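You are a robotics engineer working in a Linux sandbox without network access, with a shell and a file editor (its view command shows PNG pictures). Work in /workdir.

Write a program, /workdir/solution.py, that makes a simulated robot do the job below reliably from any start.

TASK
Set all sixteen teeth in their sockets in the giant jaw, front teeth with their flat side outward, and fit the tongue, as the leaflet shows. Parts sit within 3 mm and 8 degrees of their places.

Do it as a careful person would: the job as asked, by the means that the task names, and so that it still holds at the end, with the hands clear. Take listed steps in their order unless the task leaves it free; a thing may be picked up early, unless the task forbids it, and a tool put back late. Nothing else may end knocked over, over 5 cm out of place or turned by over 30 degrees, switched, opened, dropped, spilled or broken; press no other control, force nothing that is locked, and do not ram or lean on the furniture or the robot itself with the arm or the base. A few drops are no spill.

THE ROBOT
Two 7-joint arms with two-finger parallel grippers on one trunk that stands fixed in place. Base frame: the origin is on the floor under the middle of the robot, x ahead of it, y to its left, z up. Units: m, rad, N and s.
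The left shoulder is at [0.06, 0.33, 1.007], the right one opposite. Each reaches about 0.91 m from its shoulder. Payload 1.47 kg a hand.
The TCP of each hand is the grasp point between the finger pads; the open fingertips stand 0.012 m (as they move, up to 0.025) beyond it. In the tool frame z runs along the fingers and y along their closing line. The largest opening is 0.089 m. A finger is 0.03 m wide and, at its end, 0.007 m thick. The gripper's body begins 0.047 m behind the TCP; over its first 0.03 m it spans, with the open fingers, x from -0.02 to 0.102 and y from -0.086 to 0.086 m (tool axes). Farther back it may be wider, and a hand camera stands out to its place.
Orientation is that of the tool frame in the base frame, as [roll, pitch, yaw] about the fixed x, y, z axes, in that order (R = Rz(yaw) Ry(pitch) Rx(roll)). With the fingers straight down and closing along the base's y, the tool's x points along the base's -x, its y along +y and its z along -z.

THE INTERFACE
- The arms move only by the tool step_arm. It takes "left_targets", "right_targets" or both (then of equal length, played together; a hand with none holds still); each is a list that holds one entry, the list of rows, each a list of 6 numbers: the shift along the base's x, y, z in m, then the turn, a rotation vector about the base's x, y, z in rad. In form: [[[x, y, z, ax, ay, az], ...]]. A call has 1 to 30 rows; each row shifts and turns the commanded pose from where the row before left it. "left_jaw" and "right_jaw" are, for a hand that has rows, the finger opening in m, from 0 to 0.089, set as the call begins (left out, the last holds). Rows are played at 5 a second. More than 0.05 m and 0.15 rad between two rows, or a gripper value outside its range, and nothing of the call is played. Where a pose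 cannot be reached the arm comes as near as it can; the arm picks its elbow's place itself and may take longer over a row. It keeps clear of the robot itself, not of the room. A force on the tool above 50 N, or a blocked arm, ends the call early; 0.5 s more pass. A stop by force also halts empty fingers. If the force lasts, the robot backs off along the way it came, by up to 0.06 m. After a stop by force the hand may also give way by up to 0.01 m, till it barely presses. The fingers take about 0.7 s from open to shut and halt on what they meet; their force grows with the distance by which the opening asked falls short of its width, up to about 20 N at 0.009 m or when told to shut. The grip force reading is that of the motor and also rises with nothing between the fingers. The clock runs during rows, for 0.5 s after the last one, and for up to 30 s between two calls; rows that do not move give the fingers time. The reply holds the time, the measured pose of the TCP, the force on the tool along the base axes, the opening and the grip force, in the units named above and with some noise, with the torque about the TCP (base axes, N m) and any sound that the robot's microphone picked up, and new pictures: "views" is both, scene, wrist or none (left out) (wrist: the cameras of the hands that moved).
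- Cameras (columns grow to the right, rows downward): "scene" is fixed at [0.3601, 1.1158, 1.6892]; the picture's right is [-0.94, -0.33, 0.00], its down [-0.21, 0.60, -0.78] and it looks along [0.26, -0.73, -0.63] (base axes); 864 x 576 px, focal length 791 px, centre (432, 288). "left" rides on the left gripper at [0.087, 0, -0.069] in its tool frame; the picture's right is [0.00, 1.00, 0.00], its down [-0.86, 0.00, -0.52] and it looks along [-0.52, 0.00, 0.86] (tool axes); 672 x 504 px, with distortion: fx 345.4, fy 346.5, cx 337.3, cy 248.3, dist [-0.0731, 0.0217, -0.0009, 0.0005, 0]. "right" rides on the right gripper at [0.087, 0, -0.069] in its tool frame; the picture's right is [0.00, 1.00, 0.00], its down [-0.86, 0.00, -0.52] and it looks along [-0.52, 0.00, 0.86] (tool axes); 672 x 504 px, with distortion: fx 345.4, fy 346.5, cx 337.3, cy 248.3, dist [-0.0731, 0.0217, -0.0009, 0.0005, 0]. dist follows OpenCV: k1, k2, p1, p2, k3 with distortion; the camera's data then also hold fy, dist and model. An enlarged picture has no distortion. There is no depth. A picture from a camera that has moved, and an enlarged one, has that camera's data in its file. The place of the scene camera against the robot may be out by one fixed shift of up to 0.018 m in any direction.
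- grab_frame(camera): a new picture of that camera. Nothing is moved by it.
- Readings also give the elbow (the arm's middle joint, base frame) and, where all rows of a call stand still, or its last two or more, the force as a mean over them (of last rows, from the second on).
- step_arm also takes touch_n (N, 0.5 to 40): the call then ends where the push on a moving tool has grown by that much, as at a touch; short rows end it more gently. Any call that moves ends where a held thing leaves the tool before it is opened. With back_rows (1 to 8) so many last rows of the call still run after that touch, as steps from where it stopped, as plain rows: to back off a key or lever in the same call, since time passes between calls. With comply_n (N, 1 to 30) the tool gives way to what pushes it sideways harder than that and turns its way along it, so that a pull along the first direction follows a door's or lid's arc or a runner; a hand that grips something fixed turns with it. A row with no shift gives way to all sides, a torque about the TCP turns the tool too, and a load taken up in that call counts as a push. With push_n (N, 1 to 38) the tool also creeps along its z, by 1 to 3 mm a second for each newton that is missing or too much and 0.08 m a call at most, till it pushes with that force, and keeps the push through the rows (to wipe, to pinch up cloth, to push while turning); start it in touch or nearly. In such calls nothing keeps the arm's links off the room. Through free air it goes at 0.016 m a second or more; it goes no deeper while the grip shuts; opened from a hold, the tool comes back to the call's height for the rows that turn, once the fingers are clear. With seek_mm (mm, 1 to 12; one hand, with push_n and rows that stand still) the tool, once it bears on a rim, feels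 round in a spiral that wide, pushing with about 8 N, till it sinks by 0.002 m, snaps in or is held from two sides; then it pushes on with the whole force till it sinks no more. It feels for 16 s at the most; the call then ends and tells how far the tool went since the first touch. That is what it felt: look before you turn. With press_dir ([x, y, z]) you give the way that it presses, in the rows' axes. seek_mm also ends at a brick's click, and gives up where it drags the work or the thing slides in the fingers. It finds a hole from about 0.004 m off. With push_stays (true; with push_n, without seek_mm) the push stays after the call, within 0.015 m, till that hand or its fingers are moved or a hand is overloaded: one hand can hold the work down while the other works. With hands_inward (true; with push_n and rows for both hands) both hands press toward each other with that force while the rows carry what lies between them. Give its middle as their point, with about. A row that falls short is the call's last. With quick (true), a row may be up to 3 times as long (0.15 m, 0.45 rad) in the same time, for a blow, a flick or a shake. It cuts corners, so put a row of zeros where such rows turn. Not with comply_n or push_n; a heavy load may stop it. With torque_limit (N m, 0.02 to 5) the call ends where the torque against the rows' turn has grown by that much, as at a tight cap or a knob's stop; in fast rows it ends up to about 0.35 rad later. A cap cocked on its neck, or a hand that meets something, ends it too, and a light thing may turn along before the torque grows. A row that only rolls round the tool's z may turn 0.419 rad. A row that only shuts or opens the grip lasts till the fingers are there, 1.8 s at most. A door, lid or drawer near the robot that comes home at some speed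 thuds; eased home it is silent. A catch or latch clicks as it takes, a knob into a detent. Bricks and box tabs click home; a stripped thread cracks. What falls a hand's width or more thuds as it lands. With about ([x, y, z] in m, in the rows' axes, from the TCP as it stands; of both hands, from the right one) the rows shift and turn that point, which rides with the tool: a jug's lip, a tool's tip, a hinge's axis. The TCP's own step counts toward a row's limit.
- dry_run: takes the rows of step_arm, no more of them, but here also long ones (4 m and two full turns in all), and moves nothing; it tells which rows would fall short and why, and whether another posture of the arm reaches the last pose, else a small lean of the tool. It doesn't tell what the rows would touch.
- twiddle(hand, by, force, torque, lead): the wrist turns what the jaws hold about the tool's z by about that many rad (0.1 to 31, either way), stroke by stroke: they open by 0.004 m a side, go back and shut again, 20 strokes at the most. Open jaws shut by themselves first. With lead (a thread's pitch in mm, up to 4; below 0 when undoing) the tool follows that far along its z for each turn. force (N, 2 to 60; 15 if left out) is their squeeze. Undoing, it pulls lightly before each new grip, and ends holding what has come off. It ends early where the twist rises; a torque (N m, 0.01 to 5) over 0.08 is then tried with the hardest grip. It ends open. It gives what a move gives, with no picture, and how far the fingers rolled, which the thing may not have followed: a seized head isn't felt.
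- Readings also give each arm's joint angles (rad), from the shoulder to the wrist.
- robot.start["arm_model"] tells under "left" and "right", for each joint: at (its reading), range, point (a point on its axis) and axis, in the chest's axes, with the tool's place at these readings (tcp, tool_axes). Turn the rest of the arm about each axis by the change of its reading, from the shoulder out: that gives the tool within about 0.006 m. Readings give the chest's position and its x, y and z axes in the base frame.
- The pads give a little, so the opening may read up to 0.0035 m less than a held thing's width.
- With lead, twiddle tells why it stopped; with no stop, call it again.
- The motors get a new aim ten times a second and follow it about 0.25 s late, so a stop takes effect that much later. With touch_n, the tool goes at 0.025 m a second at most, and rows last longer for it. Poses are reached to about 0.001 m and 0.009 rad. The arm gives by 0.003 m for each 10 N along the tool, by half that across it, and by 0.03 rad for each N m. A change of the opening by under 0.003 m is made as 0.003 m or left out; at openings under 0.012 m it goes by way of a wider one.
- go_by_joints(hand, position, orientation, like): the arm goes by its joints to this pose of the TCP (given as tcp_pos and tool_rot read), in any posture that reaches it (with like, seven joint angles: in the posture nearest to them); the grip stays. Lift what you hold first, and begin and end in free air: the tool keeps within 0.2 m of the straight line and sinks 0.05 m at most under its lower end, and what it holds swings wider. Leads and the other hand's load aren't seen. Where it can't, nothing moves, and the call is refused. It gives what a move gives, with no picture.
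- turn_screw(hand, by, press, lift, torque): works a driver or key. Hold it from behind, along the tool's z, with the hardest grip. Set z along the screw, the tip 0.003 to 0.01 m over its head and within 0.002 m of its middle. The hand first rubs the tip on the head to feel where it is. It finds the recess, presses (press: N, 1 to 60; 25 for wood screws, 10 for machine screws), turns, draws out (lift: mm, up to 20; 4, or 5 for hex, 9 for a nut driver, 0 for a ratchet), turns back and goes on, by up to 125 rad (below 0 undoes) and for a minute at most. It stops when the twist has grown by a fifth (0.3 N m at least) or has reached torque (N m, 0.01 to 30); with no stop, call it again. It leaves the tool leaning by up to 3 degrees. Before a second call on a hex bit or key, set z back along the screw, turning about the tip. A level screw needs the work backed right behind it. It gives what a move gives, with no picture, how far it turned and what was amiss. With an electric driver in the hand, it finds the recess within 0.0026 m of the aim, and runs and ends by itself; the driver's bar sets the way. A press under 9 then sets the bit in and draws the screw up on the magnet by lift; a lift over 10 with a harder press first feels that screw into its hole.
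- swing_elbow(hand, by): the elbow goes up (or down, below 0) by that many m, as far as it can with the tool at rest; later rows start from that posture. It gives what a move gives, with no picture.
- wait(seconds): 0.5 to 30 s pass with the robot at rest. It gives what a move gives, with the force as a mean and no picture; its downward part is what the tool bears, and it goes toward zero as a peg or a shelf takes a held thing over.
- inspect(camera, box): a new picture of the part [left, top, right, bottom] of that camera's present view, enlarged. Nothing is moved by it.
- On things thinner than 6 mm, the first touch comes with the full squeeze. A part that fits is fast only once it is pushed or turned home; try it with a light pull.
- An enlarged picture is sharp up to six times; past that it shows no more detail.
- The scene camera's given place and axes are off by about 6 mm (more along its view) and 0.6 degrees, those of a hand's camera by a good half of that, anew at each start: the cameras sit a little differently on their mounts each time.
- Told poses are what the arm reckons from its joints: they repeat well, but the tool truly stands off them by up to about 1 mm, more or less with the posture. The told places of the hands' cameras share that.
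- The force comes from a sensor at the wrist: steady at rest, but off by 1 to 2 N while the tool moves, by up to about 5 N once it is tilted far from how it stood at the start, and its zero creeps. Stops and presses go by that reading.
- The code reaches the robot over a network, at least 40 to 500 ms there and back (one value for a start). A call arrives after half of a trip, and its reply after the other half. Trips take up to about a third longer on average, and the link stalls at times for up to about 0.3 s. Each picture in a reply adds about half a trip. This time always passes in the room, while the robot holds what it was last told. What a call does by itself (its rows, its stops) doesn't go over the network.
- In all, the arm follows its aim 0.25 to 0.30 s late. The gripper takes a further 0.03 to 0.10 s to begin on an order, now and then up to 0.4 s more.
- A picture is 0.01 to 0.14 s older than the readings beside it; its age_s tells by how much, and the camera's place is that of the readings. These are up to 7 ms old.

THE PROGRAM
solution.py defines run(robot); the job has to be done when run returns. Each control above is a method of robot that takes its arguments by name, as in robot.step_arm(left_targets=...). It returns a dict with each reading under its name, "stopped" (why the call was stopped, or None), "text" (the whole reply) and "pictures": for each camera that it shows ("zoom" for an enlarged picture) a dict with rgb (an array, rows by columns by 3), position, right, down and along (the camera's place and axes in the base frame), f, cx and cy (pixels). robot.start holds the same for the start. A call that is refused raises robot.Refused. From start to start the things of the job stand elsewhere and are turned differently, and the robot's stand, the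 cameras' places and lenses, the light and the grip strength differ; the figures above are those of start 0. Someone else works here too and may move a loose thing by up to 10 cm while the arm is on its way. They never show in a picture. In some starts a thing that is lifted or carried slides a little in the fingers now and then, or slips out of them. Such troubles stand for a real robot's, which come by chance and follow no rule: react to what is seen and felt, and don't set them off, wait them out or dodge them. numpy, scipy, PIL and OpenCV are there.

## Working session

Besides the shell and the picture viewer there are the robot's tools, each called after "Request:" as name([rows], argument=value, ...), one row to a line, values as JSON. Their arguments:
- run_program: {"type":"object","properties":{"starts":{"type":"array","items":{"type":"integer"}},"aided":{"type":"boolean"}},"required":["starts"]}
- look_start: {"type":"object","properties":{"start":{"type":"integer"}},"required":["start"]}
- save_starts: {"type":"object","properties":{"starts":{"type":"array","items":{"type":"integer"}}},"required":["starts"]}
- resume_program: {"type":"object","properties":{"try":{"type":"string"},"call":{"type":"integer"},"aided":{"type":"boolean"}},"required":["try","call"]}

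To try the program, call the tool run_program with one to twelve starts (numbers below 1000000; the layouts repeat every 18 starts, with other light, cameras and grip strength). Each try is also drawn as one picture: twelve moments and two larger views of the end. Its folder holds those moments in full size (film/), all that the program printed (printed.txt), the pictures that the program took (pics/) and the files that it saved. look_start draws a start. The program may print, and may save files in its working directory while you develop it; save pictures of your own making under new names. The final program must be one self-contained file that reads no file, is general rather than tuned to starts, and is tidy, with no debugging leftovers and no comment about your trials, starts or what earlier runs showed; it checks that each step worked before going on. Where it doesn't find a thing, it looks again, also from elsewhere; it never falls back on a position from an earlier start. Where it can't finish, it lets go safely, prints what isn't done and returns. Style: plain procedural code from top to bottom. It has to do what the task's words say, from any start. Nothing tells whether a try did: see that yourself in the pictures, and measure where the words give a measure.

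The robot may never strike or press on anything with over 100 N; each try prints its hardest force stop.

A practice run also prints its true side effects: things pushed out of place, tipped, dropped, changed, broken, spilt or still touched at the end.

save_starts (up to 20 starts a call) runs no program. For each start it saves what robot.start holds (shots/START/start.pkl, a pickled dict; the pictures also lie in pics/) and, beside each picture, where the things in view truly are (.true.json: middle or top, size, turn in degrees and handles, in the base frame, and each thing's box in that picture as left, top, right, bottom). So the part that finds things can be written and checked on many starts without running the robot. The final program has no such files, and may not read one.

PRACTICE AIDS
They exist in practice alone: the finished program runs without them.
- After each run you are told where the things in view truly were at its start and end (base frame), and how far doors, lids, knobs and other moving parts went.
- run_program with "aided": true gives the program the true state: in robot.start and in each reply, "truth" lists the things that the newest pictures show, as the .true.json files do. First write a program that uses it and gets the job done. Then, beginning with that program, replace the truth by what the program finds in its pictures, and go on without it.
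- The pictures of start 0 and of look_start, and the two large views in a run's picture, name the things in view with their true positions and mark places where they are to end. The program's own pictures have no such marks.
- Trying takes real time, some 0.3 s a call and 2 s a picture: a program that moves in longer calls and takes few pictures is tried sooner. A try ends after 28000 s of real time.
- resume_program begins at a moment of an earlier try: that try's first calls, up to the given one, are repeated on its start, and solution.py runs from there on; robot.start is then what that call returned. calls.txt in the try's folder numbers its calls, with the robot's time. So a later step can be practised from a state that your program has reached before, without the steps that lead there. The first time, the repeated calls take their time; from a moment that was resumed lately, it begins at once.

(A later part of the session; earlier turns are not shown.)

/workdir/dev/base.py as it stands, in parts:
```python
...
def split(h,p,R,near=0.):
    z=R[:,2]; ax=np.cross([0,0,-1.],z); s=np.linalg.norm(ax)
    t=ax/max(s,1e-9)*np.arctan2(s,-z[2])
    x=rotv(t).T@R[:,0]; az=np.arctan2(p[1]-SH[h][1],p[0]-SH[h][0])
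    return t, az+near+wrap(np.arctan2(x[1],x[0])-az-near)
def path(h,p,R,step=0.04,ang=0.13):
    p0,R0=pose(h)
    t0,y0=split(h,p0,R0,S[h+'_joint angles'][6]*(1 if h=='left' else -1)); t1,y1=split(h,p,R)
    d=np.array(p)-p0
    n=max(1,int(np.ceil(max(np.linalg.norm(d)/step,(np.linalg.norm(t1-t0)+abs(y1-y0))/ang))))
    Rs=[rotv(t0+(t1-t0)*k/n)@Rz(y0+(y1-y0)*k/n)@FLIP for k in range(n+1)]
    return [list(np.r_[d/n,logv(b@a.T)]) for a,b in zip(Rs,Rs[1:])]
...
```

View /workdir/dev/before_037.png

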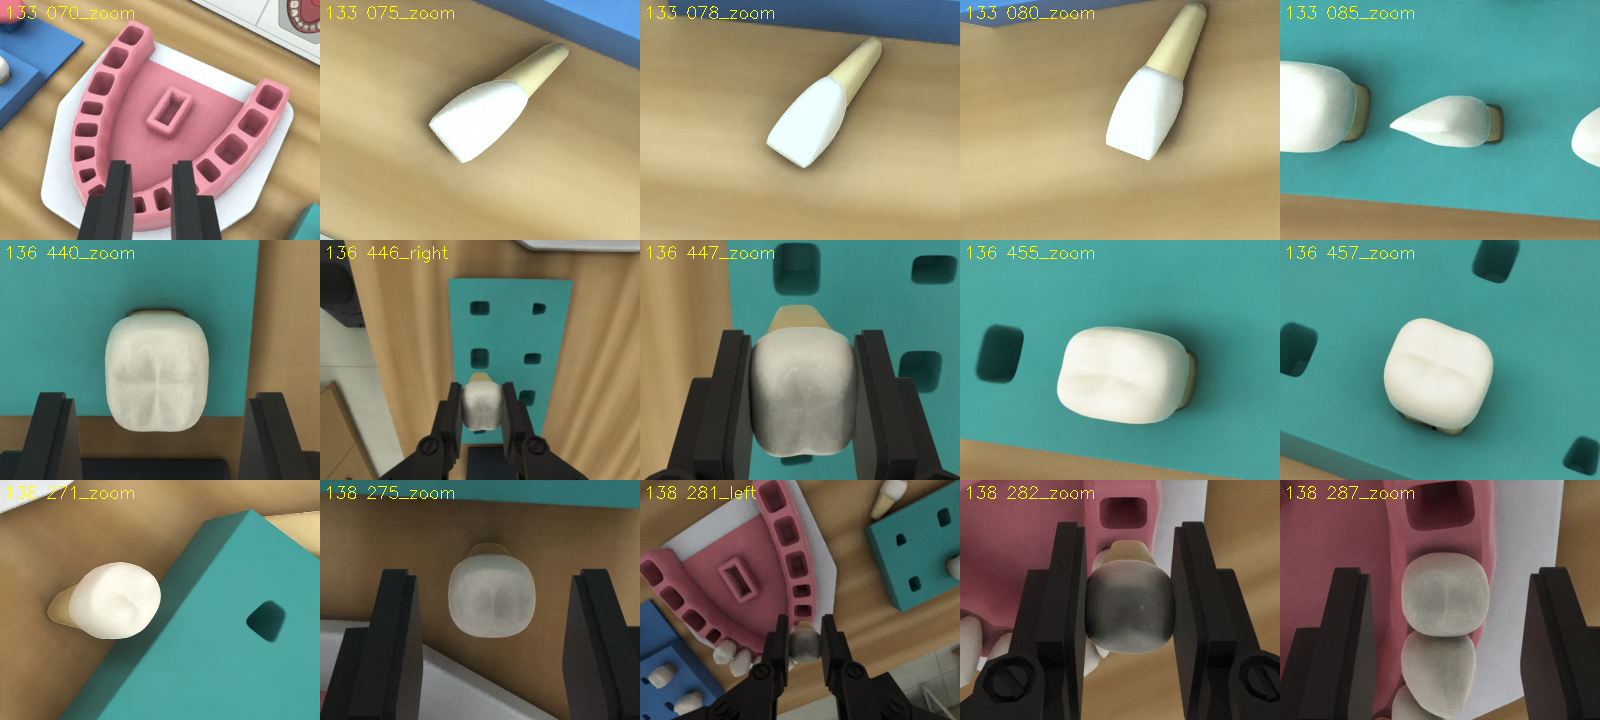

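```bash
cd /workdir; cat > dev/before.py <<'EOF'
import sys,glob,os,re
import numpy as np,cv2
rows=[]
for r in sys.argv[2:]:
    r='/workdir/runs/'+r
    fs=sorted(glob.glob(r+'/pics/*.png'),key=lambda f:(int(os.path.basename(f).split('_')[0]),f))
    s=''.join(os.path.basename(f).split('_')[1][0] for f in fs)
    idx=[m.start() for m in re.finditer('(lr){10}',s)]
    print(r,idx)
    for k in idx[1:]:
        ims=[]
        for f in fs[k-6:k]:
            im=cv2.resize(cv2.imread(f),(280,210))
            cv2.putText(im,r[-3:]+' '+os.path.basename(f)[:-4],(4,18),0,0.55,(0,255,255),1)
            ims.append(im)
        rows.append(np.hstack(ims))
        nxt=[f for f in fs[k+20:] ][:6]
        ims=[]
        for f in nxt:
            im=cv2.resize(cv2.imread(f),(280,210))
            cv2.putText(im,'after '+r[-3:]+' '+os.path.basename(f)[:-4],(4,18),0,0.55,(0,255,0),1)
            ims.append(im)
        rows.append(np.hstack(ims))
cv2.imwrite(sys.argv[1],np.vstack(rows))
EOF
python dev/before.py dev/before_037b.png 036_start133 037_start136 037_start138
```

```text
/workdir/runs/036_start133 [3, 38]
/workdir/runs/037_start136 [3, 154]
/workdir/runs/037_start138 [3, 100]
```

View /workdir/dev/before_037b.png

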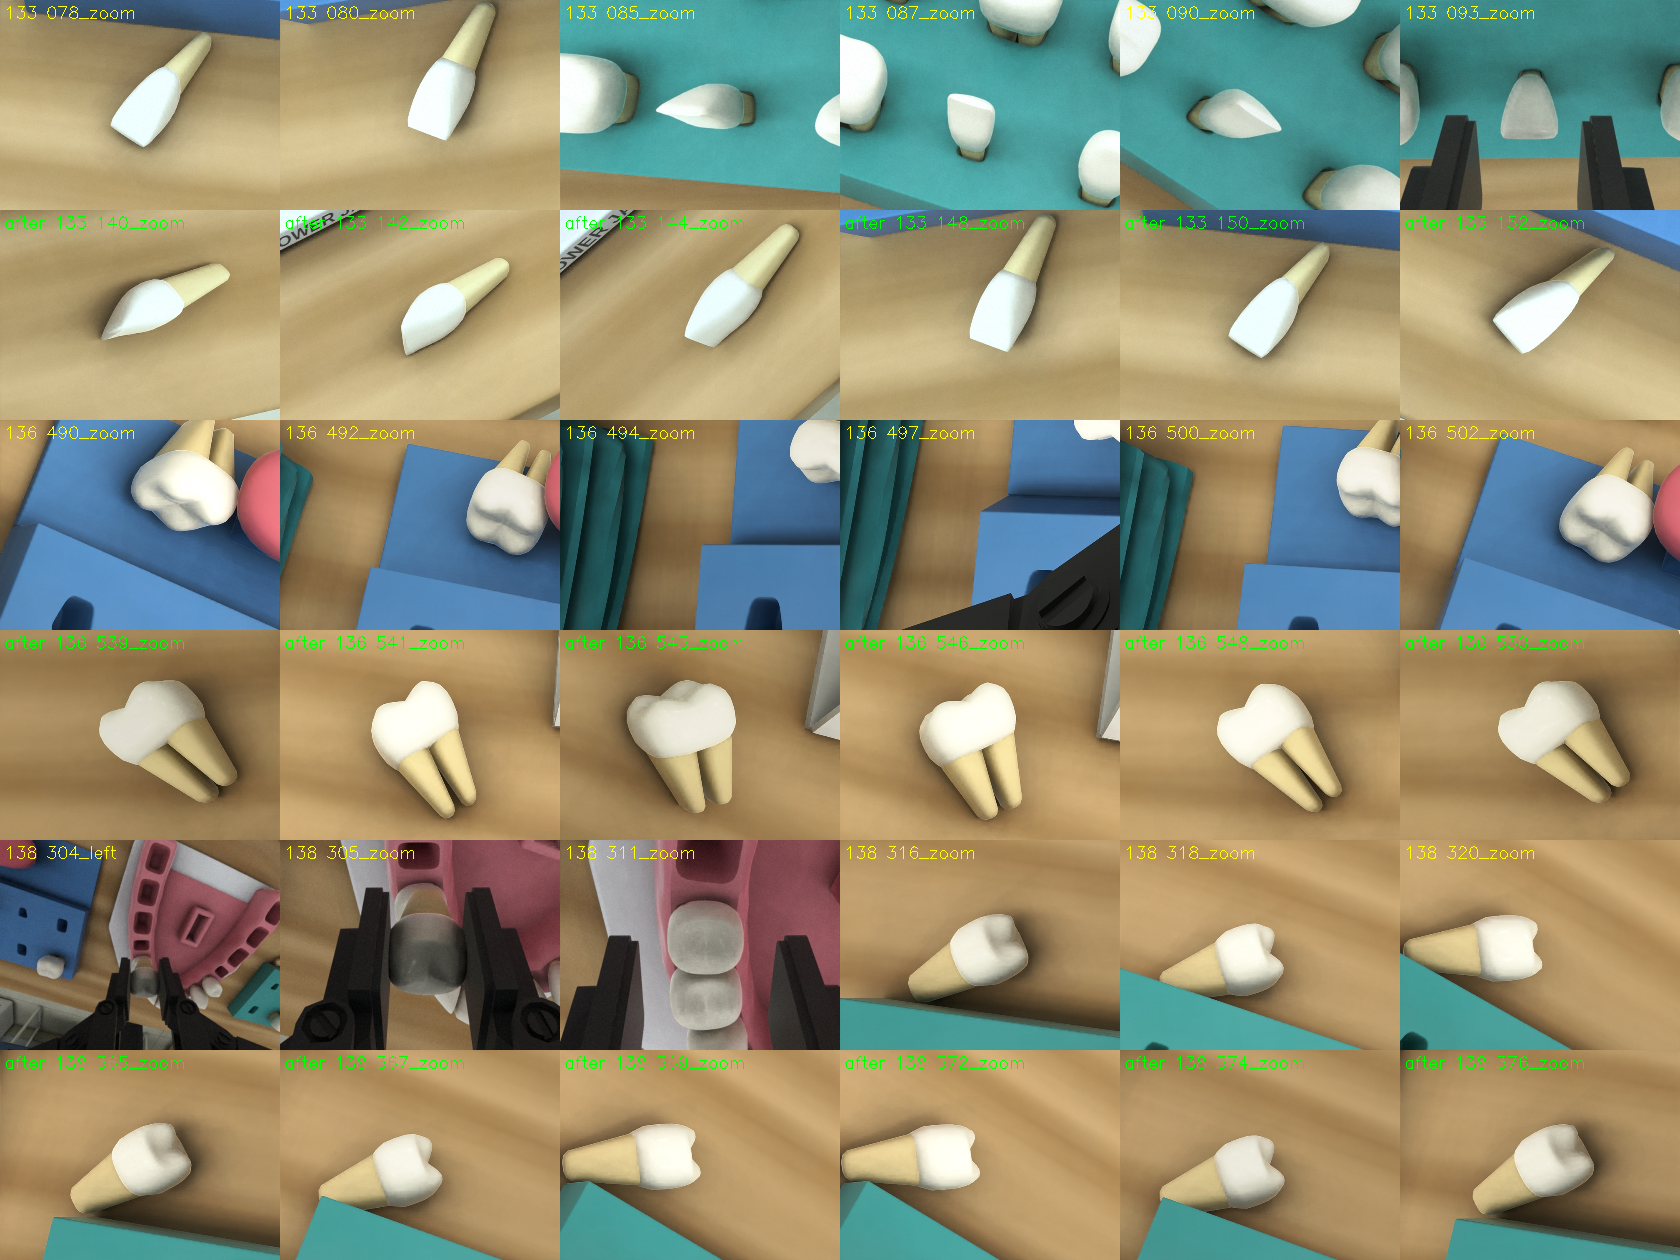

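```bash
cd /workdir; python - <<'EOF'
import glob,os,cv2,numpy as np
def fs(r): return sorted(glob.glob(f'/workdir/runs/{r}/pics/*.png'),key=lambda f:(int(os.path.basename(f).split('_')[0]),f))
def tile(f,t):
    im=cv2.resize(cv2.imread(f),(280,210)); cv2.putText(im,t+' '+os.path.basename(f)[:-4],(4,18),0,0.55,(0,255,255),1); return im
a=fs('037_start136')[154-16:154-4]
b=fs('036_start133')
rows=[np.hstack([tile(f,'136') for f in a[:6]]),np.hstack([tile(f,'136') for f in a[6:]])]
r1=[f for f in b[3:23] if 'right' in f]; r2=[f for f in b[38:58] if 'right' in f]
rows.append(np.hstack([tile(f,'133 first') for f in r1[0:10:2]+r1[9:]]))
rows.append(np.hstack([tile(f,'133 second') for f in r2[0:10:2]+r2[9:]]))
cv2.imwrite('/workdir/dev/before_037c.png',np.vstack(rows))
EOF
sed -n 420,458p runs/037_start136/calls.txt | tr '\n' ';'
```

```text
420 611.1 s step_arm;421 612.6 s step_arm;422 618.0 s step_arm;423 618.1 s grab_frame;424 618.3 s inspect;425 619.4 s step_arm;426 621.9 s step_arm;427 623.5 s step_arm;428 625.0 s step_arm;429 625.1 s inspect;430 626.2 s step_arm;431 628.0 s go_by_joints;432 629.0 s step_arm;433 629.1 s inspect;434 631.1 s step_arm;435 631.2 s inspect;436 633.1 s step_arm;437 633.2 s inspect;438 636.3 s go_by_joints;439 637.6 s step_arm;440 637.8 s inspect;441 638.9 s step_arm;442 641.4 s go_by_joints;443 642.5 s step_arm;444 642.6 s inspect;445 644.5 s step_arm;446 644.6 s inspect;447 646.7 s step_arm;448 646.8 s inspect;449 648.3 s go_by_joints;450 649.3 s step_arm;451 649.4 s inspect;452 651.3 s step_arm;453 651.4 s inspect;454 653.2 s step_arm;455 653.2 s inspect;456 655.0 s go_by_joints;457 656.5 s go_by_joints;458 657.6 s step_arm;
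```

View /workdir/dev/before_037c.png

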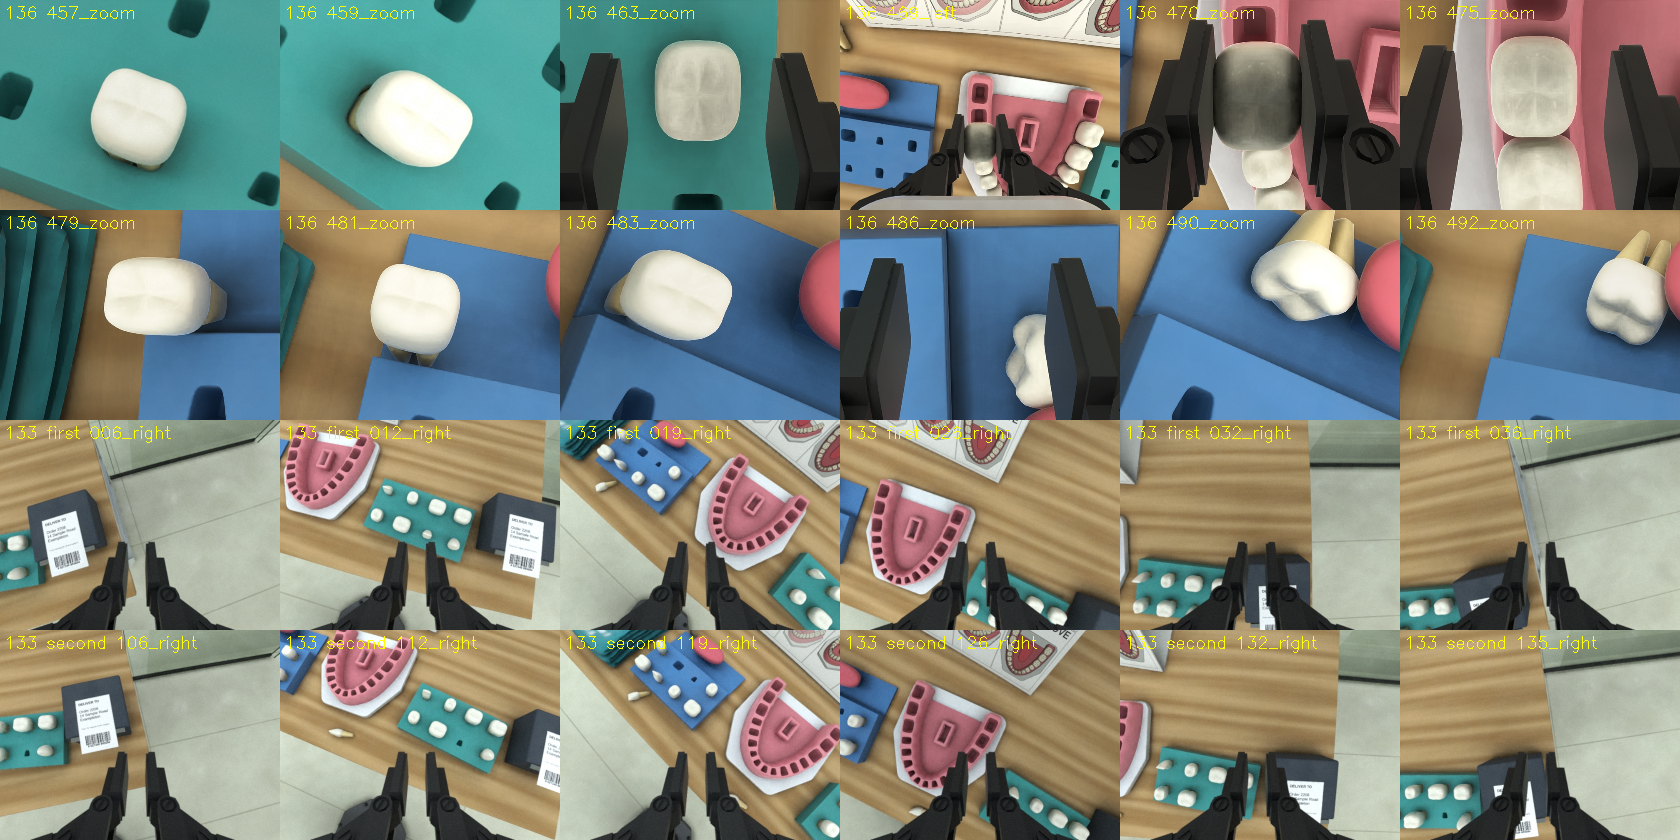

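```bash
cd /workdir; cmp solution.py runs/037_start140/solution.py && cmp solution.py runs/036_start129/solution.py && echo "same file as in the 12 tries"; python -m py_compile solution.py && echo compiles; grep -nE "open\(|imread|imwrite|pickle|truth|DBG|np\.load|np\.save|sleep" solution.py; grep -nE "^(import|from) " solution.py; grep -n "print(" solution.py
```

```text
same file as in the 12 tries
compiles
8:from types import SimpleNamespace
10:import cv2
11:import numpy as np
12:from scipy import ndimage
13:from scipy.spatial.transform import Rotation
1553:            print('A step went wrong:', trouble)
1559:    print('Not fitted: ' + ', '.join(left) if left else 'All sixteen teeth and the tongue are in place.')
```

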